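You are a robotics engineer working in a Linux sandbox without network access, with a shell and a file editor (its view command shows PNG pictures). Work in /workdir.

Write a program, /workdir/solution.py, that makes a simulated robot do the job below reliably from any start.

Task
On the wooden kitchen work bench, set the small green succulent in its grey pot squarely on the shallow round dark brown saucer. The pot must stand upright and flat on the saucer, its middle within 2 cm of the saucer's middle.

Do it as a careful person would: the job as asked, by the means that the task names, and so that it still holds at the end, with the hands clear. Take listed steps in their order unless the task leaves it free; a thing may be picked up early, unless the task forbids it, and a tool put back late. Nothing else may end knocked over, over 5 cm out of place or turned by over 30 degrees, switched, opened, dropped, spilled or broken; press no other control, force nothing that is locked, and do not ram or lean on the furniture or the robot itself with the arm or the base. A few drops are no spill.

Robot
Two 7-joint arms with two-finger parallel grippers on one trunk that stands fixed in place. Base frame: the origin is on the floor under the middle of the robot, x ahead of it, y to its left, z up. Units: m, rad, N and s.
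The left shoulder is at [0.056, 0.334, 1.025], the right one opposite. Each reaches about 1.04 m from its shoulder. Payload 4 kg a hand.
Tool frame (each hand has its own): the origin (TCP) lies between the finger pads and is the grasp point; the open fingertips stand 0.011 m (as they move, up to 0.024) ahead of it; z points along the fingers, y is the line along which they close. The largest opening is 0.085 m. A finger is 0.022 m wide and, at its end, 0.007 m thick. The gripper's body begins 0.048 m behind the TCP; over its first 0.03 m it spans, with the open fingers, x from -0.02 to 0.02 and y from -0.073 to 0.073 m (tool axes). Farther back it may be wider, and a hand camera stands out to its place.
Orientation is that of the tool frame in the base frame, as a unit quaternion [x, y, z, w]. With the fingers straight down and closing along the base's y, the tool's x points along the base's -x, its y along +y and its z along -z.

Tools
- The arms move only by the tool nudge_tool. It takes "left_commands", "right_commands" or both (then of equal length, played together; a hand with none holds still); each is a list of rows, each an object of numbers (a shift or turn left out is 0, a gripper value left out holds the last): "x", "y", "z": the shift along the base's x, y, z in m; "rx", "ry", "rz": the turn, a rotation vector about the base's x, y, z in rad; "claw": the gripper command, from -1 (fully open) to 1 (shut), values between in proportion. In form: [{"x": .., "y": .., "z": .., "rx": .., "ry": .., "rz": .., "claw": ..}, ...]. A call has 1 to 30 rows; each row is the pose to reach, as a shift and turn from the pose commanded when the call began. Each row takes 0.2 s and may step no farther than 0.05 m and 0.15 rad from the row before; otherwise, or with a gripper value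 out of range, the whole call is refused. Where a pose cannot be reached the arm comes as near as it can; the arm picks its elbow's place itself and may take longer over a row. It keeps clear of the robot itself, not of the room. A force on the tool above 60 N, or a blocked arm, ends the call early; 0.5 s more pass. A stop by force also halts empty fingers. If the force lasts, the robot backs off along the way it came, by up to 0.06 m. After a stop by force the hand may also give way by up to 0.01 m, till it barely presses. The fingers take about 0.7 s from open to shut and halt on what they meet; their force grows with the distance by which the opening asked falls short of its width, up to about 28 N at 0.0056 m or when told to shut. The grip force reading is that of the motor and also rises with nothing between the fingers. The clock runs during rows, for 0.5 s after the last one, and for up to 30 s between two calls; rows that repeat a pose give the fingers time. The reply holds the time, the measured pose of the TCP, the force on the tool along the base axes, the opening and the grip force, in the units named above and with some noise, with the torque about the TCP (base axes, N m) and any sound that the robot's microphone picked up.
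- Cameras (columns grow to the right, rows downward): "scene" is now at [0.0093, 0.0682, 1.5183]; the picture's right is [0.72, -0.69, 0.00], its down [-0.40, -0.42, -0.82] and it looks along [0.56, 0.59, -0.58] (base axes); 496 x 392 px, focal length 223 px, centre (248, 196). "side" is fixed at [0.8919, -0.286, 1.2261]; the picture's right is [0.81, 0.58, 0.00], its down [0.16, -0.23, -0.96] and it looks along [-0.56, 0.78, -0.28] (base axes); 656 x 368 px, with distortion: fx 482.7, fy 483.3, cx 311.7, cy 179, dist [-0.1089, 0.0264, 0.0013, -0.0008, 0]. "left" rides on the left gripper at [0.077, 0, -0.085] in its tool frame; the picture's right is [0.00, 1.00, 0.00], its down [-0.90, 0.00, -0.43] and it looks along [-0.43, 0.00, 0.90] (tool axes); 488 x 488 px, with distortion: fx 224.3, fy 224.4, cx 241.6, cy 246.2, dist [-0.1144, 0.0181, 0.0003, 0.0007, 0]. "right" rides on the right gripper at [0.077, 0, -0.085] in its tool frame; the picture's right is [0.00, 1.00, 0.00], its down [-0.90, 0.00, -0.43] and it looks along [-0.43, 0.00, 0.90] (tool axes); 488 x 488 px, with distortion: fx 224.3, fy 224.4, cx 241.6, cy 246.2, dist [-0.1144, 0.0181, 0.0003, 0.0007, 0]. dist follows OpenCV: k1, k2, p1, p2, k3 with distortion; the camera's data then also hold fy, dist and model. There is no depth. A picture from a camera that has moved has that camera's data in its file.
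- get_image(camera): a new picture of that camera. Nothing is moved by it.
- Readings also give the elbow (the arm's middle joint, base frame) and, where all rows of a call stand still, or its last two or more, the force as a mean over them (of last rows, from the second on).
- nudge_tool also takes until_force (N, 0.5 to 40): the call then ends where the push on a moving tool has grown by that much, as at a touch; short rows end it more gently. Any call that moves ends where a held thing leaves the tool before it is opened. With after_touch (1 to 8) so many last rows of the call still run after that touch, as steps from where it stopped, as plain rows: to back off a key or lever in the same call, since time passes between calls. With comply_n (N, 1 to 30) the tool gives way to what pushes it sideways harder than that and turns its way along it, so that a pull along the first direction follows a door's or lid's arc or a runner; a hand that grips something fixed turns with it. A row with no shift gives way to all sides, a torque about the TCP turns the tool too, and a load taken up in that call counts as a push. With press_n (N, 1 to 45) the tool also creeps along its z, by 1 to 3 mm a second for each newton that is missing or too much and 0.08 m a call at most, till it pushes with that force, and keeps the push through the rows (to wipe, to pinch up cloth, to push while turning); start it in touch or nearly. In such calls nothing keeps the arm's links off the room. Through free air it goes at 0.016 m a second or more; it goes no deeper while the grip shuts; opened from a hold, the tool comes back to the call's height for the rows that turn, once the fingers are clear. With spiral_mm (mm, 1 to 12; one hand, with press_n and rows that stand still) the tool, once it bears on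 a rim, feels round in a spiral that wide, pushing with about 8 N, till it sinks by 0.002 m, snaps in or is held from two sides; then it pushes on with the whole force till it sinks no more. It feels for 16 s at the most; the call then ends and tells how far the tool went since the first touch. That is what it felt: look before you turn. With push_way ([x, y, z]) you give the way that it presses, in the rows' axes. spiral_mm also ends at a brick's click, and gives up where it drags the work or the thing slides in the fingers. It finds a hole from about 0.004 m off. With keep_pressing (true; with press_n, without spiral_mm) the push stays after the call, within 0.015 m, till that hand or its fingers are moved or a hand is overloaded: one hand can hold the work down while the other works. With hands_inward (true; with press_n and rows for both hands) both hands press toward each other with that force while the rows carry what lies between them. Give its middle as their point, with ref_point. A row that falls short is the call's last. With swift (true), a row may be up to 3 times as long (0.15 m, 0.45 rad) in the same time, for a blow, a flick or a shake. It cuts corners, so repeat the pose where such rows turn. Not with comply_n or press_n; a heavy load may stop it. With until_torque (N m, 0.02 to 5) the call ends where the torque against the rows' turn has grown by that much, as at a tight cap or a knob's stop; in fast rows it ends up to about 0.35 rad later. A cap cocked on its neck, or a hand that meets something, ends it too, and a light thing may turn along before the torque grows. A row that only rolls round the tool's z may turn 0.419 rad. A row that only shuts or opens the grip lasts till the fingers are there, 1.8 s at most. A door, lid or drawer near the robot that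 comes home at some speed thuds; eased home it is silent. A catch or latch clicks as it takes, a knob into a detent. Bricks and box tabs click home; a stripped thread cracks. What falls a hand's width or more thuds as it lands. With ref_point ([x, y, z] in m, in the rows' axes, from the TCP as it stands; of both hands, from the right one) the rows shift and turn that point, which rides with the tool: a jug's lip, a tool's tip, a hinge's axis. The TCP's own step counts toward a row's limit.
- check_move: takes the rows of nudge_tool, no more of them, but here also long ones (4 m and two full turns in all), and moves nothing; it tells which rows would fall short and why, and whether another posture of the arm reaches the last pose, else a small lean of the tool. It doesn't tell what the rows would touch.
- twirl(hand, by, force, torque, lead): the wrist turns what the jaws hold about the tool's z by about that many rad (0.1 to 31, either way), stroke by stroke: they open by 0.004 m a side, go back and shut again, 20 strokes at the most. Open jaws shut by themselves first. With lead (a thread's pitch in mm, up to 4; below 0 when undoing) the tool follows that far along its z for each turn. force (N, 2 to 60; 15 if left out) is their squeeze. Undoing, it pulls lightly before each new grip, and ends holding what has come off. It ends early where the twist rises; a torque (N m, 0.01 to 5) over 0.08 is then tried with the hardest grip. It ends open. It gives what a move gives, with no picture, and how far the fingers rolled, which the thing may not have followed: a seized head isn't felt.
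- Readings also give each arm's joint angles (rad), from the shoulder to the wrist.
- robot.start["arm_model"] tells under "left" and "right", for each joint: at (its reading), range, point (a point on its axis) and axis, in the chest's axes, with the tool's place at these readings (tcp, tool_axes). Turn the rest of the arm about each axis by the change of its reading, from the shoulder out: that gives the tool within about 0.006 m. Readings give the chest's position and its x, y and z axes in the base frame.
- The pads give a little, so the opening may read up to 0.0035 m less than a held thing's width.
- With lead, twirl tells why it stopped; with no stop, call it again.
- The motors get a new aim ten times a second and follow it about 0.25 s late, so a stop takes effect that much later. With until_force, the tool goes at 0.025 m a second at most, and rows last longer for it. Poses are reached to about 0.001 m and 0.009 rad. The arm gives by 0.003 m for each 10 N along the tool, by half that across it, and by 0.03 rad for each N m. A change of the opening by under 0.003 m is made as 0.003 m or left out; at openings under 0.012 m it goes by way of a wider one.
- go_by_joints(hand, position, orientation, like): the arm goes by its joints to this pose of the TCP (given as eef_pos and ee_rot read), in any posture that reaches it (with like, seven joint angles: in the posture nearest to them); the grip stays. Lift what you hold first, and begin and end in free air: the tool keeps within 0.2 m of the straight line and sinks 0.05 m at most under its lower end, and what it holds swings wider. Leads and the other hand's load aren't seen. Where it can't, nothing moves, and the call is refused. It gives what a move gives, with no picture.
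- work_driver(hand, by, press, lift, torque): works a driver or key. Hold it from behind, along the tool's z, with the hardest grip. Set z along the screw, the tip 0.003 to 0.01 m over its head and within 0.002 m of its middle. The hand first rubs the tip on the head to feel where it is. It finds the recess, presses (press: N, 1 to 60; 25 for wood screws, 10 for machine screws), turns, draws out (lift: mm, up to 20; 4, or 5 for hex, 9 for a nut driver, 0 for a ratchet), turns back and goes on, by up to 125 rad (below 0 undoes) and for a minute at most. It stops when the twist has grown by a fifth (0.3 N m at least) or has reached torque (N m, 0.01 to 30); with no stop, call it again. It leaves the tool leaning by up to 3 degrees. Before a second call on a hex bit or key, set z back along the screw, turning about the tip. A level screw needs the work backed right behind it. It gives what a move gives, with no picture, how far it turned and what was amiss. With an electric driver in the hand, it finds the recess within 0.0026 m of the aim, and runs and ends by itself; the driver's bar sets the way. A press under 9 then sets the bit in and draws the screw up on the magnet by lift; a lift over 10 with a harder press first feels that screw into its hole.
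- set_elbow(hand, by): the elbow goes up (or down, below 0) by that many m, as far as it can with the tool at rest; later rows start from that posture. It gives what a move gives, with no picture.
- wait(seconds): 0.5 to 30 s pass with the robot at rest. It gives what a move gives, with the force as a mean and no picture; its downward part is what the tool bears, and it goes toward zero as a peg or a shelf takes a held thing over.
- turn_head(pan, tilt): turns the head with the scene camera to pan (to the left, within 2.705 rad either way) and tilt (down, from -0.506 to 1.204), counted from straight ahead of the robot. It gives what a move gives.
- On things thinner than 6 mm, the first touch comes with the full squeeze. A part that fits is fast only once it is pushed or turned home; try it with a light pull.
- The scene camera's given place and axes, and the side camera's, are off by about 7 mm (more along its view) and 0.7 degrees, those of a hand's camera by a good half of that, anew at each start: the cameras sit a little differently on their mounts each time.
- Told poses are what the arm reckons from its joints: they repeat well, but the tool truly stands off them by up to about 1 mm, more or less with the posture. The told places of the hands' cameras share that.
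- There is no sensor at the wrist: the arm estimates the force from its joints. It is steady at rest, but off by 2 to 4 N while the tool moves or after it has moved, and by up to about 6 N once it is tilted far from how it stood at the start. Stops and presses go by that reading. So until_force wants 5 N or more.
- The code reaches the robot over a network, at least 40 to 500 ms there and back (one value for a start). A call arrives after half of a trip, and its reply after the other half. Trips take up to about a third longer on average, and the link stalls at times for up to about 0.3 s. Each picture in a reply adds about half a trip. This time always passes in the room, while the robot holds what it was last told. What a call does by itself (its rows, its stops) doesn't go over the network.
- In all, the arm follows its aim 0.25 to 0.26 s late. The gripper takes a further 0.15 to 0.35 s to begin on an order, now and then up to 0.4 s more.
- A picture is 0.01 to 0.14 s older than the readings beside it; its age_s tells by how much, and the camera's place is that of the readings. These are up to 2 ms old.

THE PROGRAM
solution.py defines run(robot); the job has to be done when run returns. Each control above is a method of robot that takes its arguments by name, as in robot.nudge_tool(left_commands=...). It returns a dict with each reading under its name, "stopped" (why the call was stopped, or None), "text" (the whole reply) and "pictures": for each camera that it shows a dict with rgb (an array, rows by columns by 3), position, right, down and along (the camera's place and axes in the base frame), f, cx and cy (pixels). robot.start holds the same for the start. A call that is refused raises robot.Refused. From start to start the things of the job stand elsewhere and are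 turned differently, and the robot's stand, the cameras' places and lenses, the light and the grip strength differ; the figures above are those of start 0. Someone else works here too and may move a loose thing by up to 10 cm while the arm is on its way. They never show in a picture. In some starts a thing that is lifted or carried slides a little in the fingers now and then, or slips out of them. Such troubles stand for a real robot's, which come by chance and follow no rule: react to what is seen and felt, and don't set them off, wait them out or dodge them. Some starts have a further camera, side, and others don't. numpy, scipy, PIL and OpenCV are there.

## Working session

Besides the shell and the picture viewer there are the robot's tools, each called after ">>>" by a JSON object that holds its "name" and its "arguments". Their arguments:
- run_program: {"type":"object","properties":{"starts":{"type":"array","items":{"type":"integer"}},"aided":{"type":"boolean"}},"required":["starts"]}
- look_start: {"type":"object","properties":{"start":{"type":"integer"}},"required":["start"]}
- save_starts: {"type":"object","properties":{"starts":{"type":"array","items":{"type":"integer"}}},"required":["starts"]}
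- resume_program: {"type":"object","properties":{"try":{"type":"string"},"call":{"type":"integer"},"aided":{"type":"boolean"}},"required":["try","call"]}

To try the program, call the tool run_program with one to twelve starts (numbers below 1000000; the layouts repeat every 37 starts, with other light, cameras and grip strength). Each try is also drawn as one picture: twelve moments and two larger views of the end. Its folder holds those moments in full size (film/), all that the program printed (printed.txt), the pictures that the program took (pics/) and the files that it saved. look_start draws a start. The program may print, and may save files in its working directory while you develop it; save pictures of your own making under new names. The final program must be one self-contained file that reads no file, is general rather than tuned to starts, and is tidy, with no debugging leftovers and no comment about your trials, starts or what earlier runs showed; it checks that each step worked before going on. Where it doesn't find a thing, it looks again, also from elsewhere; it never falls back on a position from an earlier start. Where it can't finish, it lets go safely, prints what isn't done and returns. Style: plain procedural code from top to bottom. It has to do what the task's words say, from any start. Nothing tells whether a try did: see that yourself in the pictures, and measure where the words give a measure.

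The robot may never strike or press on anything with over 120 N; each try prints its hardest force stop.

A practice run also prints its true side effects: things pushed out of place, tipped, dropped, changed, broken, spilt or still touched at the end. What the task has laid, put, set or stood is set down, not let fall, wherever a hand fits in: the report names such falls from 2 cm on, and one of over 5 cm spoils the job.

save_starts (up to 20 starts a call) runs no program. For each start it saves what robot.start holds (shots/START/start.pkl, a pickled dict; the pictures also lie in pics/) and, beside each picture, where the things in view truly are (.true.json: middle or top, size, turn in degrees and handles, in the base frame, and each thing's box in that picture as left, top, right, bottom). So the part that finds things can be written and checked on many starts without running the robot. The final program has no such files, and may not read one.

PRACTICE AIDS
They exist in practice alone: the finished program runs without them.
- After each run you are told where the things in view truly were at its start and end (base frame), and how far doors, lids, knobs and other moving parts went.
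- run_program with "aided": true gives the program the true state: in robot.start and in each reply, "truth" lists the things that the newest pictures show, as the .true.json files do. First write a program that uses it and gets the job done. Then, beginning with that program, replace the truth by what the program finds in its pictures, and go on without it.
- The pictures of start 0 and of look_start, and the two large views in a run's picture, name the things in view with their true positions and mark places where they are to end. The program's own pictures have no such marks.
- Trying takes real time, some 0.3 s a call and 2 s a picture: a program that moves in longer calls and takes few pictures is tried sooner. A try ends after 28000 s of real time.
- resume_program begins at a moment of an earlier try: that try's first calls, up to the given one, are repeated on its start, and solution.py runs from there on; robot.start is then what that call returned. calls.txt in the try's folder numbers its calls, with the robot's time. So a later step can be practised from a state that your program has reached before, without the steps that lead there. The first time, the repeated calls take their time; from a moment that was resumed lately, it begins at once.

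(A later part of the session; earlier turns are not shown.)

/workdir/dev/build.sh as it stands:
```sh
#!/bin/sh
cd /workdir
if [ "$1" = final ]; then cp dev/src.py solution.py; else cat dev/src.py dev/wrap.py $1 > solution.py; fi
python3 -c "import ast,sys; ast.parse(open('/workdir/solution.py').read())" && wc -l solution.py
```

>>> {"name": "run_program", "arguments": {"starts": [370001,111012,33,32], "aided": true}}

```text
start 370001: the program ran to its end; ended at 103 s after 51 calls; force stops 0; side effects: none; picture: runs/026_start370001/film.png
truly, at the start (base frame, m): succulent middle [0.534, 0.681, 0.902], turned -71.0 degrees; small dish middle [0.504, 0.409, 0.86], turned 29.0 degrees; kitchen scale tare button middle [0.709, 0.56, 0.869], slid to -0.0 (shut 0.0, open 0.002); coffee mill hopper middle [0.75, 0.43, 0.969], turned -90.0 degrees; coffee mill drawer middle [0.739, 0.43, 0.882], slid to -0.0 (shut 0.0, open 0.065); coffee mill crank middle [0.75, 0.367, 1.039], turned to 0.0 degrees (shut 0.0, open 360.0); coffee mill middle [0.75, 0.43, 0.898], turned -90.0 degrees; kitchen scale middle [0.795, 0.615, 0.859], turned -90.0 degrees; teapot middle [0.731, 0.846, 0.887], turned 150.0 degrees; mug middle [0.729, 0.332, 0.895], turned 40.0 degrees; fourth bench drawer middle [0.615, -0.018, 0.704], slid to 0.0 (shut 0.0, open 0.4); third bench drawer middle [0.615, 0.427, 0.704], slid to 0.0 (shut 0.0, open 0.4); sesame mortar middle [0.77, -0.01, 0.882], turned 0.0 degrees; oil pot middle [0.74, 0.16, 0.868], turned 0.0 degrees
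truly, at the end (base frame, m): succulent middle [0.504, 0.408, 0.908], turned -111.0 degrees; small dish middle [0.504, 0.408, 0.86], turned 29.0 degrees; coffee mill crank middle [0.75, 0.367, 1.039], turned to 0.0 degrees (shut 0.0, open 360.0); coffee mill hopper middle [0.75, 0.43, 0.969], turned -90.0 degrees; kitchen scale tare button middle [0.709, 0.56, 0.869], slid to -0.0 (shut 0.0, open 0.002); coffee mill drawer middle [0.739, 0.43, 0.882], slid to -0.0 (shut 0.0, open 0.065); coffee mill middle [0.75, 0.43, 0.898], turned -90.0 degrees; mug middle [0.729, 0.332, 0.895], turned 40.0 degrees; third bench drawer middle [0.615, 0.427, 0.704], slid to 0.0 (shut 0.0, open 0.4)
truly, parts that move: kitchen scale tare button slides from 0 (shut) to 2 (open) mm: -0 at the start, -0 to -0 on the way, -0 at the end; coffee mill drawer slides from 0 (shut) to 65 (open) mm: -0 at the start, -0 to -0 on the way, -0 at the end; coffee mill crank turns from 0 (shut) to 360 (open) degrees: 0 at the start, 0 to 0 on the way, 0 at the end; fourth bench drawer slides from 0 (shut) to 400 (open) mm: 0 at the start, 0 to 0 on the way, 0 at the end; third bench drawer slides from 0 (shut) to 400 (open) mm: 0 at the start, 0 to 0 on the way, 0 at the end; takoyaki plate switch slides from 0 (shut) to 10 (open) mm: 0 at the start, 0 to 0 on the way, 0 at the end; kitchen timer minute button slides from 0 (shut) to 2 (open) mm: -0 at the start, -0 to -0 on the way, -0 at the end; kitchen timer ten seconds button slides from 0 (shut) to 2 (open) mm: -0 at the start, -0 to -0 on the way, -0 at the end
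MISLED to (0.8, -0.025)
The saucer is not where it was thought to be; looking again.
The pot stands 0.2 mm from the saucer's middle and leans by 0.9 degrees.
Done: the pot stands flat in the middle of the saucer.
t 103.0 cpu 3 pics 21

start 111012: the program ran to its end; ended at 107 s after 44 calls; force stops 0; side effects: none; picture: runs/026_start111012/film.png
truly, at the start (base frame, m): succulent middle [0.441, 0.492, 0.902], turned -119.0 degrees; small dish middle [0.511, 0.336, 0.86], turned 73.0 degrees; coffee mill crank middle [0.75, 0.317, 1.039], turned to 0.0 degrees (shut 0.0, open 360.0); coffee mill hopper middle [0.75, 0.38, 0.969], turned -90.0 degrees; kitchen scale tare button middle [0.709, 0.51, 0.869], slid to -0.0 (shut 0.0, open 0.002); coffee mill drawer middle [0.739, 0.38, 0.882], slid to -0.0 (shut 0.0, open 0.065); coffee mill middle [0.75, 0.38, 0.898], turned -90.0 degrees
truly, at the end (base frame, m): succulent middle [0.511, 0.337, 0.908], turned -127.0 degrees; small dish middle [0.51, 0.336, 0.86], turned 73.0 degrees; coffee mill crank middle [0.75, 0.317, 1.039], turned to 0.0 degrees (shut 0.0, open 360.0); coffee mill hopper middle [0.75, 0.38, 0.969], turned -90.0 degrees; kitchen scale tare button middle [0.709, 0.51, 0.869], slid to -0.0 (shut 0.0, open 0.002); coffee mill drawer middle [0.739, 0.38, 0.882], slid to -0.0 (shut 0.0, open 0.065); coffee mill middle [0.75, 0.38, 0.898], turned -90.0 degrees; mug middle [0.729, 0.282, 0.895], turned 40.0 degrees; third bench drawer middle [0.615, 0.377, 0.704], slid to 0.0 (shut 0.0, open 0.4)
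truly, parts that move: coffee mill crank turns from 0 (shut) to 360 (open) degrees: 0 at the start, 0 to 0 on the way, 0 at the end; kitchen scale tare button slides from 0 (shut) to 2 (open) mm: -0 at the start, -0 to -0 on the way, -0 at the end; coffee mill drawer slides from 0 (shut) to 65 (open) mm: -0 at the start, -0 to -0 on the way, -0 at the end; fourth bench drawer slides from 0 (shut) to 400 (open) mm: 0 at the start, 0 to 0 on the way, 0 at the end; ice shaver crank turns from 0 (shut) to 360 (open) degrees: 0 at the start, 0 to 0 on the way, 0 at the end; ice shaver lid turns from 0 (shut) to 80 (open) degrees: -0 at the start, -0 to -0 on the way, -0 at the end; takoyaki plate switch slides from 0 (shut) to 10 (open) mm: 0 at the start, 0 to 0 on the way, 0 at the end; kitchen timer minute button slides from 0 (shut) to 2 (open) mm: -0 at the start, -0 to -0 on the way, -0 at the end
MISLED to (0.8, -0.075)
The saucer is not where it was thought to be; looking again.
The pot stands 0.6 mm from the saucer's middle and leans by 0.8 degrees.
Done: the pot stands flat in the middle of the saucer.
t 106.9 cpu 3 pics 18

start 33: the program ran to its end; ended at 95 s after 42 calls; force stops 0; side effects: none; picture: runs/026_start33/film.png
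truly, at the start (base frame, m): succulent middle [0.837, 0.001, 0.902], turned -148.0 degrees; small dish middle [0.655, -0.11, 0.86], turned 136.0 degrees; coffee mill crank middle [0.755, -0.377, 1.039], turned to 0.0 degrees (shut 0.0, open 360.0); mug middle [0.715, -0.387, 0.895], turned -5.0 degrees; oil pot middle [0.601, -0.516, 0.868], turned -45.0 degrees; coffee mill hopper middle [0.799, -0.332, 0.969], turned -135.0 degrees; oil mop middle [0.683, -0.534, 0.904], turned -45.0 degrees; coffee mill drawer middle [0.791, -0.324, 0.882], slid to -0.0 (shut 0.0, open 0.065); coffee mill middle [0.799, -0.332, 0.898], turned -135.0 degrees; sesame mortar middle [0.502, -0.657, 0.882], turned -45.0 degrees
truly, at the end (base frame, m): succulent middle [0.656, -0.111, 0.908], turned -160.0 degrees; small dish middle [0.656, -0.111, 0.86], turned 136.0 degrees; egg steamer switch middle [0.257, -0.935, 0.91], slid to 0.0 (shut 0.0, open 0.01); coffee mill crank middle [0.755, -0.377, 1.039], turned to 0.0 degrees (shut 0.0, open 360.0); coffee mill hopper middle [0.799, -0.332, 0.969], turned -135.0 degrees; kitchen scale tare button middle [0.862, -0.211, 0.869], slid to -0.0 (shut 0.0, open 0.002); coffee mill drawer middle [0.791, -0.324, 0.882], slid to -0.0 (shut 0.0, open 0.065); egg steamer cover middle [0.33, -1.008, 0.992], turned -135.0 degrees; mug middle [0.715, -0.387, 0.895], turned -5.0 degrees; coffee mill middle [0.799, -0.332, 0.898], turned -135.0 degrees; wooden pestle middle [0.414, -0.782, 0.864], turned 43.0 degrees
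truly, parts that move: coffee mill crank turns from 0 (shut) to 360 (open) degrees: 0 at the start, 0 to 0 on the way, 0 at the end; coffee mill drawer slides from 0 (shut) to 65 (open) mm: -0 at the start, -0 to -0 on the way, -0 at the end; takoyaki plate switch slides from 0 (shut) to 10 (open) mm: 0 at the start, 0 to 0 on the way, 0 at the end; fourth bench drawer slides from 0 (shut) to 400 (open) mm: 0 at the start, 0 to 0 on the way, 0 at the end; kitchen timer minute button slides from 0 (shut) to 2 (open) mm: -0 at the start, -0 to -0 on the way, -0 at the end; kitchen timer ten seconds button slides from 0 (shut) to 2 (open) mm: -0 at the start, -0 to -0 on the way, -0 at the end; kitchen scale tare button slides from 0 (shut) to 2 (open) mm: -0 at the start, -0 to -0 on the way, -0 at the end; third bench drawer slides from 0 (shut) to 400 (open) mm: 0 at the start, 0 to 0 on the way, 0 at the end
MISLED to (0.52, -0.69)
The saucer is not where it was thought to be; looking again.
The pot stands 0.5 mm from the saucer's middle and leans by 0.6 degrees.
Done: the pot stands flat in the middle of the saucer.
t 94.5 cpu 3 pics 17

start 32: the program ran to its end; ended at 68 s after 37 calls; force stops 0; side effects: none; picture: runs/026_start32/film.png
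truly, at the start (base frame, m): succulent middle [0.908, 0.191, 0.902], turned 143.0 degrees; small dish middle [0.872, -0.019, 0.86], turned 102.0 degrees; coffee mill crank middle [0.79, -0.341, 1.039], turned to 0.0 degrees (shut 0.0, open 360.0); mug middle [0.751, -0.351, 0.895], turned -5.0 degrees; coffee mill hopper middle [0.835, -0.297, 0.969], turned -135.0 degrees
truly, at the end (base frame, m): succulent middle [0.873, -0.019, 0.908], turned 133.0 degrees; small dish middle [0.874, -0.019, 0.86], turned 103.0 degrees; kitchen scale tare button middle [0.897, -0.176, 0.869], slid to -0.0 (shut 0.0, open 0.002); coffee mill hopper middle [0.835, -0.297, 0.969], turned -135.0 degrees; coffee mill crank middle [0.79, -0.341, 1.039], turned to 0.0 degrees (shut 0.0, open 360.0); coffee mill drawer middle [0.827, -0.289, 0.882], slid to -0.0 (shut 0.0, open 0.065); egg steamer switch middle [0.292, -0.9, 0.91], slid to 0.0 (shut 0.0, open 0.01); coffee mill middle [0.835, -0.297, 0.898], turned -135.0 degrees; kitchen scale middle [0.997, -0.198, 0.859], turned -135.0 degrees; teapot middle [1.115, 0.011, 0.887], turned 105.0 degrees; egg steamer cover middle [0.365, -0.973, 0.992], turned -135.0 degrees; mug middle [0.751, -0.351, 0.895], turned -5.0 degrees; third bench drawer middle [0.737, -0.203, 0.704], slid to 0.0 (shut 0.0, open 0.4)
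truly, parts that move: coffee mill crank turns from 0 (shut) to 360 (open) degrees: 0 at the start, 0 to 0 on the way, 0 at the end; kitchen scale tare button slides from 0 (shut) to 2 (open) mm: -0 at the start, -0 to -0 on the way, -0 at the end; coffee mill drawer slides from 0 (shut) to 65 (open) mm: -0 at the start, -0 to -0 on the way, -0 at the end; second bench drawer slides from 0 (shut) to 400 (open) mm: 0 at the start, 0 to 0 on the way, 0 at the end; rice cooker lid release button slides from 0 (shut) to 2 (open) mm: -0 at the start, -0 to -0 on the way, -0 at the end; rice cooker cook button slides from 0 (shut) to 2 (open) mm: -0 at the start, -0 to -0 on the way, -0 at the end; rice cooker menu button slides from 0 (shut) to 2 (open) mm: -0 at the start, -0 to -0 on the way, -0 at the end; rice cooker cancel button slides from 0 (shut) to 2 (open) mm: -0 at the start, -0 to -0 on the way, -0 at the end
MISLED to (1.145, -0.123)
The saucer is not where it was thought to be; looking again.
The pot stands 0.7 mm from the saucer's middle and leans by 1.9 degrees.
Done: the pot stands flat in the middle of the saucer.
t 68.1 cpu 2 pics 15
```

```bash
cd /workdir && for s in 370001 111012 33; do echo == $s; awk '/> examine_saucer/{n++} n==1' runs/026_start$s/trace.txt | grep -E "fit_outline \('sau|search \('sau" | head -10 | sed -E 's/.*(search|fit_outline)//; s/err \[[^]]*\]//' | tr '\n' ' '; echo; done; dev/build.sh final && awk 'length > 120' solution.py | wc -l; diff dev/final_v1.py solution.py | grep -c '^[<>]'; md5sum solution.py
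```

```text
== 370001
 ('sau', 'red', '', '', 51, 240)  ('sau', 'maroon', '', '', 39, 240)  ('sau', '', 0.66)  ('sau', 'red', '', '', 38, 240)  ('sau', 'maroon', '', '', 47, 240)  ('sau', 'red', '', '', 68, 240)  ('sau', 'maroon', '', '', 32, 240)  ('sau', '', 0.76)  ('sau', 'red', '', '', 56, 240)  ('sau', 'maroon', '', '', 41, 240) 
== 111012
 ('sau', 'red', '', '', 43, 240)  ('sau', 'maroon', '', '', 23, 240)  ('sau', '', 0.79)  ('sau', 'red', '', '', 67, 240)  ('sau', 'maroon', '', '', 37, 240)  ('sau', 'red', '', '', 30, 240)  ('sau', 'maroon', '', '', 31, 240)  ('sau', '', 0.82)  ('sau', 'red', '', '', 67, 240)  ('sau', 'maroon', '', '', 54, 240) 
== 33
 ('sau', 'red', '', '', 36, 240)  ('sau', 'maroon', '', '', 33, 240)  ('sau', '', 0.82)  ('sau', 'red', '', '', 75, 240)  ('sau', 'maroon', '', '', 65, 240)  ('sau', 'red', '', '', 40, 240)  ('sau', 'maroon', '', '', 30, 240)  ('sau', '', 0.85)  ('sau', 'red', '', '', 75, 240)  ('sau', 'maroon', '', '', 71, 240) 
781 solution.py
0
22
d7141f1d0031cb442907ea4b1ab74205  solution.py
```

>>> {"name": "run_program", "arguments": {"starts": [740012,740022,740000,740003,740006,740010,740018,740024,740027,740031,740034,740035]}}

```text
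start 740012: the program ran to its end; ended at 88 s after 44 calls; force stops 0; side effects: none; picture: runs/027_start740012/film.png
truly, at the start (base frame, m): succulent middle [0.441, 0.492, 0.902], turned -119.0 degrees; small dish middle [0.511, 0.336, 0.86], turned 73.0 degrees; oil pot middle [0.74, 0.11, 0.868], turned 0.0 degrees; mug middle [0.729, 0.282, 0.895], turned 40.0 degrees; coffee mill crank middle [0.75, 0.317, 1.039], turned to 0.0 degrees (shut 0.0, open 360.0); coffee mill hopper middle [0.75, 0.38, 0.969], turned -90.0 degrees; sesame mortar middle [0.77, -0.06, 0.882], turned 0.0 degrees; kitchen scale tare button middle [0.709, 0.51, 0.869], slid to -0.0 (shut 0.0, open 0.002); oil mop middle [0.81, 0.155, 0.904], turned 0.0 degrees; fourth bench drawer middle [0.615, -0.068, 0.704], slid to 0.0 (shut 0.0, open 0.4); coffee mill drawer middle [0.739, 0.38, 0.882], slid to -0.0 (shut 0.0, open 0.065); coffee mill middle [0.75, 0.38, 0.898], turned -90.0 degrees
truly, at the end (base frame, m): succulent middle [0.512, 0.336, 0.908], turned -148.0 degrees; small dish middle [0.513, 0.336, 0.86], turned 73.0 degrees; coffee mill crank middle [0.75, 0.317, 1.039], turned to 0.0 degrees (shut 0.0, open 360.0); coffee mill hopper middle [0.75, 0.38, 0.969], turned -90.0 degrees; coffee mill drawer middle [0.739, 0.38, 0.882], slid to -0.0 (shut 0.0, open 0.065); mug middle [0.729, 0.282, 0.895], turned 40.0 degrees; coffee mill middle [0.75, 0.38, 0.898], turned -90.0 degrees; third bench drawer middle [0.615, 0.377, 0.704], slid to 0.0 (shut 0.0, open 0.4)
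truly, parts that move: coffee mill crank turns from 0 (shut) to 360 (open) degrees: 0 at the start, 0 to 0 on the way, 0 at the end; kitchen scale tare button slides from 0 (shut) to 2 (open) mm: -0 at the start, -0 to -0 on the way, -0 at the end; fourth bench drawer slides from 0 (shut) to 400 (open) mm: 0 at the start, 0 to 0 on the way, 0 at the end; coffee mill drawer slides from 0 (shut) to 65 (open) mm: -0 at the start, -0 to -0 on the way, -0 at the end; third bench drawer slides from 0 (shut) to 400 (open) mm: 0 at the start, 0 to 0 on the way, 0 at the end; second bench drawer slides from 0 (shut) to 400 (open) mm: 0 at the start, 0 to 0 on the way, 0 at the end
The pot stands 0.2 mm from the saucer's middle and leans by 1.3 degrees.
Done: the pot stands flat in the middle of the saucer.

start 740022: the program ran to its end; ended at 70 s after 35 calls; force stops 0; side effects: none; picture: runs/027_start740022/film.png
truly, at the start (base frame, m): succulent middle [0.523, 0.515, 0.902], turned -42.0 degrees; small dish middle [0.518, 0.311, 0.86], turned -117.0 degrees; coffee mill crank middle [0.75, 0.367, 1.039], turned to 0.0 degrees (shut 0.0, open 360.0); coffee mill hopper middle [0.75, 0.43, 0.969], turned -90.0 degrees; kitchen scale tare button middle [0.709, 0.56, 0.869], slid to -0.0 (shut 0.0, open 0.002); coffee mill drawer middle [0.739, 0.43, 0.882], slid to -0.0 (shut 0.0, open 0.065); mug middle [0.729, 0.332, 0.895], turned 40.0 degrees; coffee mill middle [0.75, 0.43, 0.898], turned -90.0 degrees; third bench drawer middle [0.615, 0.427, 0.704], slid to 0.0 (shut 0.0, open 0.4)
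truly, at the end (base frame, m): succulent middle [0.518, 0.311, 0.908], turned -68.0 degrees; small dish middle [0.519, 0.311, 0.86], turned -117.0 degrees; coffee mill crank middle [0.75, 0.367, 1.039], turned to 0.0 degrees (shut 0.0, open 360.0); coffee mill hopper middle [0.75, 0.43, 0.969], turned -90.0 degrees; mug middle [0.729, 0.332, 0.895], turned 40.0 degrees; coffee mill drawer middle [0.739, 0.43, 0.882], slid to -0.0 (shut 0.0, open 0.065); coffee mill middle [0.75, 0.43, 0.898], turned -90.0 degrees; third bench drawer middle [0.615, 0.427, 0.704], slid to 0.0 (shut 0.0, open 0.4); oil pot middle [0.74, 0.16, 0.868], turned 0.0 degrees
truly, parts that move: coffee mill crank turns from 0 (shut) to 360 (open) degrees: 0 at the start, 0 to 0 on the way, 0 at the end; kitchen scale tare button slides from 0 (shut) to 2 (open) mm: -0 at the start, -0 to -0 on the way, -0 at the end; coffee mill drawer slides from 0 (shut) to 65 (open) mm: -0 at the start, -0 to -0 on the way, -0 at the end; third bench drawer slides from 0 (shut) to 400 (open) mm: 0 at the start, 0 to 0 on the way, 0 at the end; second bench drawer slides from 0 (shut) to 400 (open) mm: 0 at the start, 0 to 0 on the way, 0 at the end; fourth bench drawer slides from 0 (shut) to 400 (open) mm: 0 at the start, 0 to 0 on the way, 0 at the end
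The pot stands 1.0 mm from the saucer's middle and leans by 0.8 degrees.
Done: the pot stands flat in the middle of the saucer.

start 740000: the program ran to its end; ended at 91 s after 43 calls; force stops 0; side effects: none; picture: runs/027_start740000/film.png
truly, at the start (base frame, m): succulent middle [0.556, 0.826, 0.902], turned -104.0 degrees; small dish middle [0.57, 0.279, 0.86], turned 123.0 degrees; oil pot middle [0.74, 0.11, 0.868], turned 0.0 degrees; mug middle [0.729, 0.282, 0.895], turned 40.0 degrees; coffee mill crank middle [0.75, 0.317, 1.039], turned to 0.0 degrees (shut 0.0, open 360.0); sesame mortar middle [0.77, -0.06, 0.882], turned 0.0 degrees; oil mop middle [0.81, 0.155, 0.904], turned 0.0 degrees; fourth bench drawer middle [0.615, -0.068, 0.704], slid to 0.0 (shut 0.0, open 0.4); coffee mill hopper middle [0.75, 0.38, 0.969], turned -90.0 degrees; coffee mill drawer middle [0.739, 0.38, 0.882], slid to -0.0 (shut 0.0, open 0.065)
truly, at the end (base frame, m): succulent middle [0.571, 0.277, 0.908], turned -152.0 degrees; small dish middle [0.571, 0.277, 0.86], turned 123.0 degrees; coffee mill crank middle [0.75, 0.317, 1.039], turned to 0.0 degrees (shut 0.0, open 360.0); coffee mill hopper middle [0.75, 0.38, 0.969], turned -90.0 degrees; mug middle [0.729, 0.282, 0.895], turned 40.0 degrees; coffee mill drawer middle [0.739, 0.38, 0.882], slid to -0.0 (shut 0.0, open 0.065); coffee mill middle [0.75, 0.38, 0.898], turned -90.0 degrees; third bench drawer middle [0.615, 0.377, 0.704], slid to 0.0 (shut 0.0, open 0.4); oil pot middle [0.74, 0.11, 0.868], turned 0.0 degrees; kitchen scale middle [0.795, 0.565, 0.859], turned -90.0 degrees; oil mop middle [0.81, 0.155, 0.904], turned 0.0 degrees; coffee bean cup middle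 [0.88, 0.41, 0.875], turned 0.0 degrees
truly, parts that move: coffee mill crank turns from 0 (shut) to 360 (open) degrees: 0 at the start, 0 to 0 on the way, 0 at the end; fourth bench drawer slides from 0 (shut) to 400 (open) mm: 0 at the start, 0 to 0 on the way, 0 at the end; coffee mill drawer slides from 0 (shut) to 65 (open) mm: -0 at the start, -0 to -0 on the way, -0 at the end; kitchen scale tare button slides from 0 (shut) to 2 (open) mm: -0 at the start, -0 to -0 on the way, -0 at the end; third bench drawer slides from 0 (shut) to 400 (open) mm: 0 at the start, 0 to 0 on the way, 0 at the end; second bench drawer slides from 0 (shut) to 400 (open) mm: 0 at the start, 0 to 0 on the way, 0 at the end; rice cooker cook button slides from 0 (shut) to 2 (open) mm: -0 at the start, -0 to -0 on the way, -0 at the end; rice cooker lid release button slides from 0 (shut) to 2 (open) mm: -0 at the start, -0 to -0 on the way, -0 at the end
The pot stands 0.8 mm from the saucer's middle and leans by 0.3 degrees.
Done: the pot stands flat in the middle of the saucer.

start 740003: the program ran to its end; ended at 101 s after 56 calls; force stops 0; side effects: none; picture: runs/027_start740003/film.png
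truly, at the start (base frame, m): succulent middle [0.472, 0.648, 0.902], turned 74.0 degrees; small dish middle [0.605, 0.464, 0.86], turned 76.0 degrees; coffee mill crank middle [0.75, 0.267, 1.039], turned to 0.0 degrees (shut 0.0, open 360.0)
truly, at the end (base frame, m): succulent middle [0.605, 0.464, 0.908], turned 55.0 degrees; small dish middle [0.605, 0.464, 0.86], turned 76.0 degrees; coffee mill hopper middle [0.75, 0.33, 0.969], turned -90.0 degrees; coffee mill crank middle [0.75, 0.267, 1.039], turned to 0.0 degrees (shut 0.0, open 360.0); coffee mill drawer middle [0.739, 0.33, 0.882], slid to -0.0 (shut 0.0, open 0.065); coffee mill middle [0.75, 0.33, 0.898], turned -90.0 degrees; kitchen scale middle [0.795, 0.515, 0.859], turned -90.0 degrees; teapot middle [0.731, 0.746, 0.887], turned 150.0 degrees; mug middle [0.729, 0.232, 0.895], turned 40.0 degrees; third bench drawer middle [0.615, 0.327, 0.704], slid to 0.0 (shut 0.0, open 0.4); teapot lid middle [0.847, 0.672, 0.865], turned 0.0 degrees
truly, parts that move: coffee mill crank turns from 0 (shut) to 360 (open) degrees: 0 at the start, 0 to 0 on the way, 0 at the end; kitchen scale tare button slides from 0 (shut) to 2 (open) mm: -0 at the start, -0 to -0 on the way, -0 at the end; coffee mill drawer slides from 0 (shut) to 65 (open) mm: -0 at the start, -0 to -0 on the way, -0 at the end; third bench drawer slides from 0 (shut) to 400 (open) mm: 0 at the start, 0 to 0 on the way, 0 at the end; second bench drawer slides from 0 (shut) to 400 (open) mm: 0 at the start, 0 to 0 on the way, 0 at the end; rice cooker cook button slides from 0 (shut) to 2 (open) mm: -0 at the start, -0 to -0 on the way, -0 at the end; rice cooker lid release button slides from 0 (shut) to 2 (open) mm: -0 at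 the start, -0 to -0 on the way, -0 at the end
The pot has slid in the fingers.
The pot stands 0.8 mm from the saucer's middle and leans by 1.2 degrees.
Done: the pot stands flat in the middle of the saucer.

start 740006: the program ran to its end; ended at 72 s after 39 calls; force stops 0; side effects: none; picture: runs/027_start740006/film.png
truly, at the start (base frame, m): succulent middle [0.912, 0.157, 0.902], turned -51.0 degrees; small dish middle [0.73, -0.151, 0.86], turned 18.0 degrees; coffee mill crank middle [0.755, -0.377, 1.039], turned to 0.0 degrees (shut 0.0, open 360.0); mug middle [0.715, -0.387, 0.895], turned -5.0 degrees; coffee mill hopper middle [0.799, -0.332, 0.969], turned -135.0 degrees
truly, at the end (base frame, m): succulent middle [0.729, -0.151, 0.908], turned -75.0 degrees; small dish middle [0.729, -0.151, 0.86], turned 18.0 degrees; coffee mill crank middle [0.755, -0.377, 1.039], turned to 0.0 degrees (shut 0.0, open 360.0); coffee mill hopper middle [0.799, -0.332, 0.969], turned -135.0 degrees; kitchen scale tare button middle [0.862, -0.211, 0.869], slid to -0.0 (shut 0.0, open 0.002); coffee mill drawer middle [0.791, -0.324, 0.882], slid to -0.0 (shut 0.0, open 0.065); coffee mill middle [0.799, -0.332, 0.898], turned -135.0 degrees; mug middle [0.715, -0.387, 0.895], turned -5.0 degrees; third bench drawer middle [0.702, -0.238, 0.704], slid to 0.0 (shut 0.0, open 0.4); egg steamer cover middle [0.33, -1.008, 0.992], turned -135.0 degrees; kitchen scale middle [0.962, -0.233, 0.859], turned -135.0 degrees; wooden pestle middle [0.414, -0.782, 0.864], turned 43.0 degrees
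truly, parts that move: coffee mill crank turns from 0 (shut) to 360 (open) degrees: 0 at the start, 0 to 0 on the way, 0 at the end; takoyaki plate switch slides from 0 (shut) to 10 (open) mm: 0 at the start, 0 to 0 on the way, 0 at the end; kitchen scale tare button slides from 0 (shut) to 2 (open) mm: -0 at the start, -0 to -0 on the way, -0 at the end; coffee mill drawer slides from 0 (shut) to 65 (open) mm: -0 at the start, -0 to -0 on the way, -0 at the end; third bench drawer slides from 0 (shut) to 400 (open) mm: 0 at the start, 0 to 0 on the way, 0 at the end; second bench drawer slides from 0 (shut) to 400 (open) mm: 0 at the start, 0 to 0 on the way, 0 at the end; rice cooker lid release button slides from 0 (shut) to 2 (open) mm: -0 at the start, -0 to -0 on the way, -0 at the end; rice cooker cook button slides from 0 (shut) to 2 (open) mm: -0 at the start, -0 to -0 on the way, -0 at the end
The pot stands 1.8 mm from the saucer's middle and leans by 0.8 degrees.
Done: the pot stands flat in the middle of the saucer.

start 740010: the program ran to its end; ended at 68 s after 37 calls; force stops 0; side effects: none; picture: runs/027_start740010/film.png
truly, at the start (base frame, m): succulent middle [0.797, 0.046, 0.902], turned -36.0 degrees; small dish middle [0.641, -0.177, 0.86], turned 41.0 degrees; coffee mill crank middle [0.79, -0.341, 1.039], turned to 0.0 degrees (shut 0.0, open 360.0); mug middle [0.751, -0.351, 0.895], turned -5.0 degrees; oil pot middle [0.637, -0.481, 0.868], turned -45.0 degrees
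truly, at the end (base frame, m): succulent middle [0.641, -0.177, 0.908], turned -54.0 degrees; small dish middle [0.641, -0.177, 0.86], turned 41.0 degrees; coffee mill crank middle [0.79, -0.341, 1.039], turned to 0.0 degrees (shut 0.0, open 360.0); coffee mill hopper middle [0.835, -0.297, 0.969], turned -135.0 degrees; mug middle [0.751, -0.351, 0.895], turned -5.0 degrees; egg steamer switch middle [0.292, -0.9, 0.91], slid to 0.0 (shut 0.0, open 0.01); coffee mill drawer middle [0.827, -0.289, 0.882], slid to -0.0 (shut 0.0, open 0.065); coffee mill middle [0.835, -0.297, 0.898], turned -135.0 degrees; egg steamer cover middle [0.365, -0.973, 0.992], turned -135.0 degrees; kitchen scale tare button middle [0.897, -0.176, 0.869], slid to -0.0 (shut 0.0, open 0.002); third bench drawer middle [0.737, -0.203, 0.704], slid to 0.0 (shut 0.0, open 0.4); oil pot middle [0.637, -0.481, 0.868], turned -45.0 degrees
truly, parts that move: coffee mill crank turns from 0 (shut) to 360 (open) degrees: 0 at the start, 0 to 0 on the way, 0 at the end; takoyaki plate switch slides from 0 (shut) to 10 (open) mm: 0 at the start, 0 to 0 on the way, 0 at the end; coffee mill drawer slides from 0 (shut) to 65 (open) mm: -0 at the start, -0 to -0 on the way, -0 at the end; kitchen scale tare button slides from 0 (shut) to 2 (open) mm: -0 at the start, -0 to -0 on the way, -0 at the end; third bench drawer slides from 0 (shut) to 400 (open) mm: 0 at the start, 0 to 0 on the way, 0 at the end; second bench drawer slides from 0 (shut) to 400 (open) mm: 0 at the start, 0 to 0 on the way, 0 at the end; fourth bench drawer slides from 0 (shut) to 400 (open) mm: 0 at the start, 0 to 0 on the way, 0 at the end; egg steamer switch slides from 0 (shut) to 10 (open) mm: 0 at the start, 0 to 0 on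 the way, 0 at the end
The pot stands 2.1 mm from the saucer's middle and leans by 1.0 degrees.
Done: the pot stands flat in the middle of the saucer.

start 740018: the program ran to its end; ended at 157 s after 87 calls; force stops 0; side effects: none; picture: runs/027_start740018/film.png
truly, at the start (base frame, m): succulent middle [0.807, 0.26, 0.902], turned 1.0 degrees; small dish middle [0.795, -0.212, 0.86], turned -86.0 degrees
truly, at the end (base frame, m): succulent middle [0.794, -0.21, 0.908], turned -38.0 degrees; small dish middle [0.795, -0.21, 0.86], turned -86.0 degrees; coffee mill hopper middle [1.0, -0.22, 0.969], turned -90.0 degrees; coffee mill crank middle [1.0, -0.283, 1.039], turned to 0.0 degrees (shut 0.0, open 360.0); kitchen scale tare button middle [0.959, -0.09, 0.869], slid to -0.0 (shut 0.0, open 0.002); coffee mill drawer middle [0.989, -0.22, 0.882], slid to -0.0 (shut 0.0, open 0.065); coffee mill middle [1.0, -0.22, 0.898], turned -90.0 degrees; mug middle [0.979, -0.318, 0.895], turned 40.0 degrees; kitchen scale middle [1.045, -0.035, 0.859], turned -90.0 degrees; third bench drawer middle [0.865, -0.223, 0.704], slid to 0.0 (shut 0.0, open 0.4)
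truly, parts that move: living room light switch turns from -5 (shut) to 5 (open) degrees: 5 at the start, 5 to 5 on the way, 5 at the end; coffee mill crank turns from 0 (shut) to 360 (open) degrees: 0 at the start, 0 to 0 on the way, 0 at the end; coffee mill drawer slides from 0 (shut) to 65 (open) mm: -0 at the start, -0 to -0 on the way, -0 at the end; third bench drawer slides from 0 (shut) to 400 (open) mm: 0 at the start, 0 to 0 on the way, 0 at the end; kitchen scale tare button slides from 0 (shut) to 2 (open) mm: -0 at the start, -0 to -0 on the way, -0 at the end; rice cooker cook button slides from 0 (shut) to 2 (open) mm: -0 at the start, -0 to -0 on the way, -0 at the end; second bench drawer slides from 0 (shut) to 400 (open) mm: 0 at the start, 0 to 0 on the way, 0 at the end; rice cooker menu button slides from 0 (shut) to 2 (open) mm: -0 at the start, -0 to -0 on the way, -0 at the end
The pot has slid in the fingers.
The pot has slid in the fingers.
The pot stands 0.3 mm from the saucer's middle and leans by 1.4 degrees.
Done: the pot stands flat in the middle of the saucer.

start 740024: the program ran to its end; ended at 84 s after 44 calls; force stops 0; side effects: none; picture: runs/027_start740024/film.png
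truly, at the start (base frame, m): succulent middle [1.009, 0.124, 0.902], turned -115.0 degrees; small dish middle [0.67, -0.221, 0.86], turned 44.0 degrees; coffee mill crank middle [0.79, -0.412, 1.039], turned to 0.0 degrees (shut 0.0, open 360.0)
truly, at the end (base frame, m): succulent middle [0.671, -0.221, 0.908], turned -145.0 degrees; small dish middle [0.671, -0.221, 0.86], turned 44.0 degrees; coffee mill crank middle [0.79, -0.412, 1.039], turned to 0.0 degrees (shut 0.0, open 360.0); coffee mill hopper middle [0.835, -0.367, 0.969], turned -135.0 degrees; mug middle [0.751, -0.422, 0.895], turned -5.0 degrees; coffee mill drawer middle [0.827, -0.359, 0.882], slid to -0.0 (shut 0.0, open 0.065); coffee mill middle [0.835, -0.367, 0.898], turned -135.0 degrees; kitchen scale tare button middle [0.897, -0.246, 0.869], slid to -0.0 (shut 0.0, open 0.002); third bench drawer middle [0.737, -0.274, 0.704], slid to 0.0 (shut 0.0, open 0.4)
truly, parts that move: coffee mill crank turns from 0 (shut) to 360 (open) degrees: 0 at the start, 0 to 0 on the way, 0 at the end; coffee mill drawer slides from 0 (shut) to 65 (open) mm: -0 at the start, -0 to -0 on the way, -0 at the end; kitchen scale tare button slides from 0 (shut) to 2 (open) mm: -0 at the start, -0 to -0 on the way, -0 at the end; third bench drawer slides from 0 (shut) to 400 (open) mm: 0 at the start, 0 to 0 on the way, 0 at the end; second bench drawer slides from 0 (shut) to 400 (open) mm: 0 at the start, 0 to 0 on the way, 0 at the end; rice cooker cook button slides from 0 (shut) to 2 (open) mm: -0 at the start, -0 to -0 on the way, -0 at the end; rice cooker lid release button slides from 0 (shut) to 2 (open) mm: -0 at the start, -0 to -0 on the way, -0 at the end; rice cooker menu button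 slides from 0 (shut) to 2 (open) mm: -0 at the start, -0 to -0 on the way, -0 at the end
The arm does not lift the pot here.
The pot stands 0.5 mm from the saucer's middle and leans by 0.5 degrees.
Done: the pot stands flat in the middle of the saucer.

start 740027: the program ran to its end; ended at 83 s after 41 calls; force stops 0; side effects: none; picture: runs/027_start740027/film.png
truly, at the start (base frame, m): succulent middle [0.495, 0.702, 0.902], turned 33.0 degrees; small dish middle [0.525, 0.277, 0.86], turned -102.0 degrees; coffee mill crank middle [0.75, 0.317, 1.039], turned to 0.0 degrees (shut 0.0, open 360.0); coffee mill hopper middle [0.75, 0.38, 0.969], turned -90.0 degrees
truly, at the end (base frame, m): succulent middle [0.525, 0.276, 0.908], turned -21.0 degrees; small dish middle [0.525, 0.276, 0.86], turned -102.0 degrees; coffee mill crank middle [0.75, 0.317, 1.039], turned to 0.0 degrees (shut 0.0, open 360.0); coffee mill hopper middle [0.75, 0.38, 0.969], turned -90.0 degrees; mug middle [0.729, 0.282, 0.895], turned 40.0 degrees; coffee mill drawer middle [0.739, 0.38, 0.882], slid to -0.0 (shut 0.0, open 0.065); coffee mill middle [0.75, 0.38, 0.898], turned -90.0 degrees; kitchen scale tare button middle [0.709, 0.51, 0.869], slid to -0.0 (shut 0.0, open 0.002); third bench drawer middle [0.615, 0.377, 0.704], slid to 0.0 (shut 0.0, open 0.4); oil pot middle [0.74, 0.11, 0.868], turned 0.0 degrees
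truly, parts that move: coffee mill crank turns from 0 (shut) to 360 (open) degrees: 0 at the start, 0 to 0 on the way, 0 at the end; coffee mill drawer slides from 0 (shut) to 65 (open) mm: -0 at the start, -0 to -0 on the way, -0 at the end; kitchen scale tare button slides from 0 (shut) to 2 (open) mm: -0 at the start, -0 to -0 on the way, -0 at the end; third bench drawer slides from 0 (shut) to 400 (open) mm: 0 at the start, 0 to 0 on the way, 0 at the end; second bench drawer slides from 0 (shut) to 400 (open) mm: 0 at the start, 0 to 0 on the way, 0 at the end; rice cooker cook button slides from 0 (shut) to 2 (open) mm: -0 at the start, -0 to -0 on the way, -0 at the end; rice cooker lid release button slides from 0 (shut) to 2 (open) mm: -0 at the start, -0 to -0 on the way, -0 at the end; rice cooker menu button slides from 0 (shut) to 2 (open) mm: -0 at the start, -0 to -0 on the way, -0 at the end
The pot stands 0.7 mm from the saucer's middle and leans by 0.4 degrees.
Done: the pot stands flat in the middle of the saucer.

start 740031: the program ran to its end; ended at 88 s after 39 calls; force stops 0; side effects: none; picture: runs/027_start740031/film.png
truly, at the start (base frame, m): succulent middle [0.754, 0.175, 0.902], turned 166.0 degrees; small dish middle [0.703, -0.182, 0.86], turned 69.0 degrees
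truly, at the end (base frame, m): succulent middle [0.704, -0.183, 0.908], turned 136.0 degrees; small dish middle [0.704, -0.183, 0.86], turned 68.0 degrees; kitchen scale tare button middle [0.909, -0.14, 0.869], slid to -0.0 (shut 0.0, open 0.002); coffee mill hopper middle [0.95, -0.27, 0.969], turned -90.0 degrees; coffee mill crank middle [0.95, -0.333, 1.039], turned to 0.0 degrees (shut 0.0, open 360.0); coffee mill drawer middle [0.939, -0.27, 0.882], slid to -0.0 (shut 0.0, open 0.065); coffee mill middle [0.95, -0.27, 0.898], turned -90.0 degrees; kitchen scale middle [0.995, -0.085, 0.859], turned -90.0 degrees
truly, parts that move: kitchen scale tare button slides from 0 (shut) to 2 (open) mm: -0 at the start, -0 to -0 on the way, -0 at the end; coffee mill crank turns from 0 (shut) to 360 (open) degrees: 0 at the start, 0 to 0 on the way, 0 at the end; coffee mill drawer slides from 0 (shut) to 65 (open) mm: -0 at the start, -0 to -0 on the way, -0 at the end; rice cooker cook button slides from 0 (shut) to 2 (open) mm: -0 at the start, -0 to -0 on the way, -0 at the end; rice cooker lid release button slides from 0 (shut) to 2 (open) mm: -0 at the start, -0 to -0 on the way, -0 at the end; second bench drawer slides from 0 (shut) to 400 (open) mm: 0 at the start, 0 to 0 on the way, 0 at the end; rice cooker menu button slides from 0 (shut) to 2 (open) mm: -0 at the start, -0 to -0 on the way, -0 at the end; rice cooker cancel button slides from 0 (shut) to 2 (open) mm: -0 at the start, -0 to -0 on the way, -0 at the end
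The pot stands 0.3 mm from the saucer's middle and leans by 0.9 degrees.
Done: the pot stands flat in the middle of the saucer.

start 740034: the program ran to its end; ended at 69 s after 35 calls; force stops 0; side effects: none; picture: runs/027_start740034/film.png
truly, at the start (base frame, m): succulent middle [0.923, 0.074, 0.902], turned 50.0 degrees; small dish middle [0.745, 0.024, 0.86], turned 27.0 degrees
truly, at the end (base frame, m): succulent middle [0.746, 0.023, 0.908], turned 40.0 degrees; small dish middle [0.746, 0.023, 0.86], turned 27.0 degrees; egg steamer switch middle [0.292, -0.9, 0.91], slid to 0.0 (shut 0.0, open 0.01); egg steamer cover middle [0.365, -0.973, 0.992], turned -135.0 degrees; kitchen scale tare button middle [0.897, -0.176, 0.869], slid to -0.0 (shut 0.0, open 0.002); coffee mill hopper middle [0.834, -0.297, 0.969], turned -135.0 degrees; coffee mill crank middle [0.79, -0.341, 1.039], turned to 0.0 degrees (shut 0.0, open 360.0)
truly, parts that move: coffee mill crank turns from 0 (shut) to 360 (open) degrees: 0 at the start, 0 to 0 on the way, 0 at the end; takoyaki plate switch slides from 0 (shut) to 10 (open) mm: 0 at the start, 0 to 0 on the way, 0 at the end; kitchen scale tare button slides from 0 (shut) to 2 (open) mm: -0 at the start, -0 to -0 on the way, -0 at the end; second bench drawer slides from 0 (shut) to 400 (open) mm: 0 at the start, 0 to 0 on the way, 0 at the end; coffee mill drawer slides from 0 (shut) to 65 (open) mm: -0 at the start, -0 to -0 on the way, -0 at the end; third bench drawer slides from 0 (shut) to 400 (open) mm: 0 at the start, 0 to 0 on the way, 0 at the end; rice cooker cook button slides from 0 (shut) to 2 (open) mm: -0 at the start, -0 to -0 on the way, -0 at the end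; rice cooker lid release button slides from 0 (shut) to 2 (open) mm: -0 at the start, -0 to -0 on the way, -0 at the end
The pot stands 0.6 mm from the saucer's middle and leans by 1.0 degrees.
Done: the pot stands flat in the middle of the saucer.

start 740035: the program ran to its end; ended at 114 s after 60 calls; force stops 0; side effects: none; picture: runs/027_start740035/film.png
truly, at the start (base frame, m): succulent middle [0.804, 0.241, 0.902], turned -103.0 degrees; small dish middle [0.823, -0.268, 0.86], turned -97.0 degrees
truly, at the end (base frame, m): succulent middle [0.821, -0.268, 0.908], turned -126.0 degrees; small dish middle [0.822, -0.269, 0.86], turned -97.0 degrees; coffee mill crank middle [1.0, -0.283, 1.039], turned to 0.0 degrees (shut 0.0, open 360.0); coffee mill hopper middle [1.0, -0.22, 0.969], turned -90.0 degrees; mug middle [0.979, -0.318, 0.895], turned 40.0 degrees; coffee mill drawer middle [0.989, -0.22, 0.882], slid to -0.0 (shut 0.0, open 0.065); coffee mill middle [1.0, -0.22, 0.898], turned -90.0 degrees; kitchen scale tare button middle [0.959, -0.09, 0.869], slid to -0.0 (shut 0.0, open 0.002); living room light switch middle [-0.17, 0.988, 1.2], turned to 5.0 degrees (shut -5.0, open 5.0); oil pot middle [0.99, -0.49, 0.868], turned 0.0 degrees; third bench drawer middle [0.865, -0.223, 0.704], slid to 0.0 (shut 0.0, open 0.4); oil mop middle [1.06, -0.445, 0.904], turned 0.0 degrees
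truly, parts that move: living room light switch turns from -5 (shut) to 5 (open) degrees: 5 at the start, 5 to 5 on the way, 5 at the end; coffee mill crank turns from 0 (shut) to 360 (open) degrees: 0 at the start, 0 to 0 on the way, 0 at the end; coffee mill drawer slides from 0 (shut) to 65 (open) mm: -0 at the start, -0 to -0 on the way, -0 at the end; kitchen scale tare button slides from 0 (shut) to 2 (open) mm: -0 at the start, -0 to -0 on the way, -0 at the end; third bench drawer slides from 0 (shut) to 400 (open) mm: 0 at the start, 0 to 0 on the way, 0 at the end; second bench drawer slides from 0 (shut) to 400 (open) mm: 0 at the start, 0 to 0 on the way, 0 at the end; rice cooker cook button slides from 0 (shut) to 2 (open) mm: -0 at the start, -0 to -0 on the way, -0 at the end; rice cooker lid release button slides from 0 (shut) to 2 (open) mm: -0 at the start, -0 to -0 on the way, -0 at the end
The pot has slid in the fingers.
The pot stands 0.4 mm from the saucer's middle and leans by 1.2 degrees.
Done: the pot stands flat in the middle of the saucer.
```

```bash
cd /workdir && cmp solution.py runs/027_start740012/solution.py && echo same && python3 - <<'E'
import glob,cv2,numpy as np
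ims=[]
for d in sorted(glob.glob('runs/027_*')):
    fs=sorted(f for f in glob.glob(d+'/pics/*.png') if ('left' in f or 'right' in f) and '000_' not in f)
    im=cv2.resize(cv2.imread(fs[-1])[60:380,84:404],(240,240))
    cv2.putText(im,d.split('start')[1],(5,18),0,0.55,(0,255,255),2); ims.append(im)
cv2.imwrite('/tmp/ends.png',np.vstack([np.hstack(ims[:6]),np.hstack(ims[6:])]))
E
```

```text
same
```

View /tmp/ends.png

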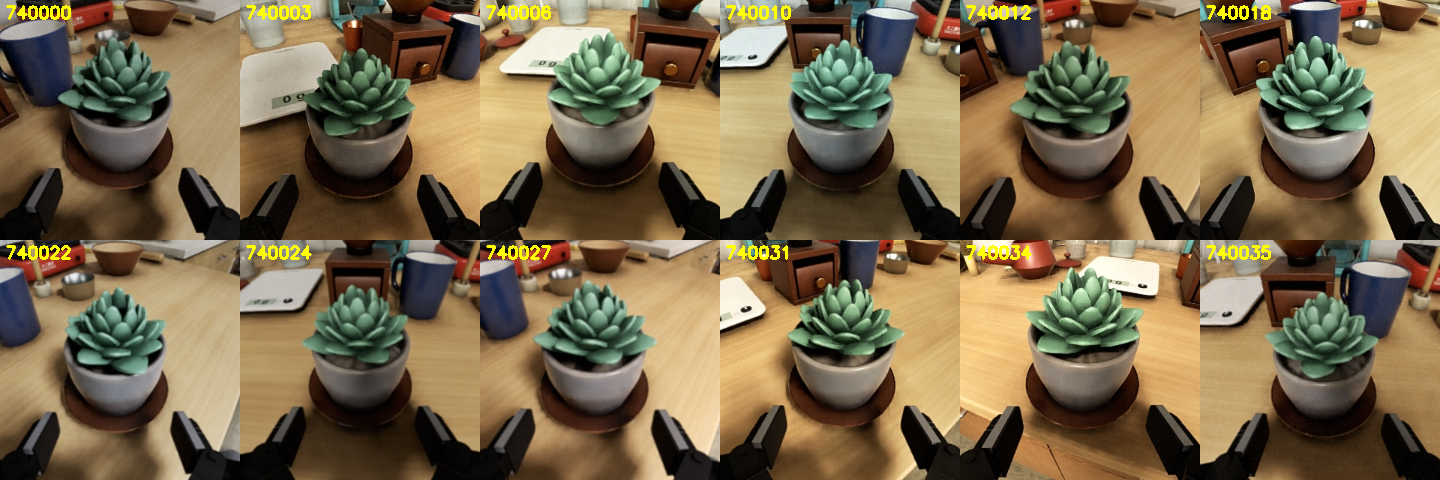

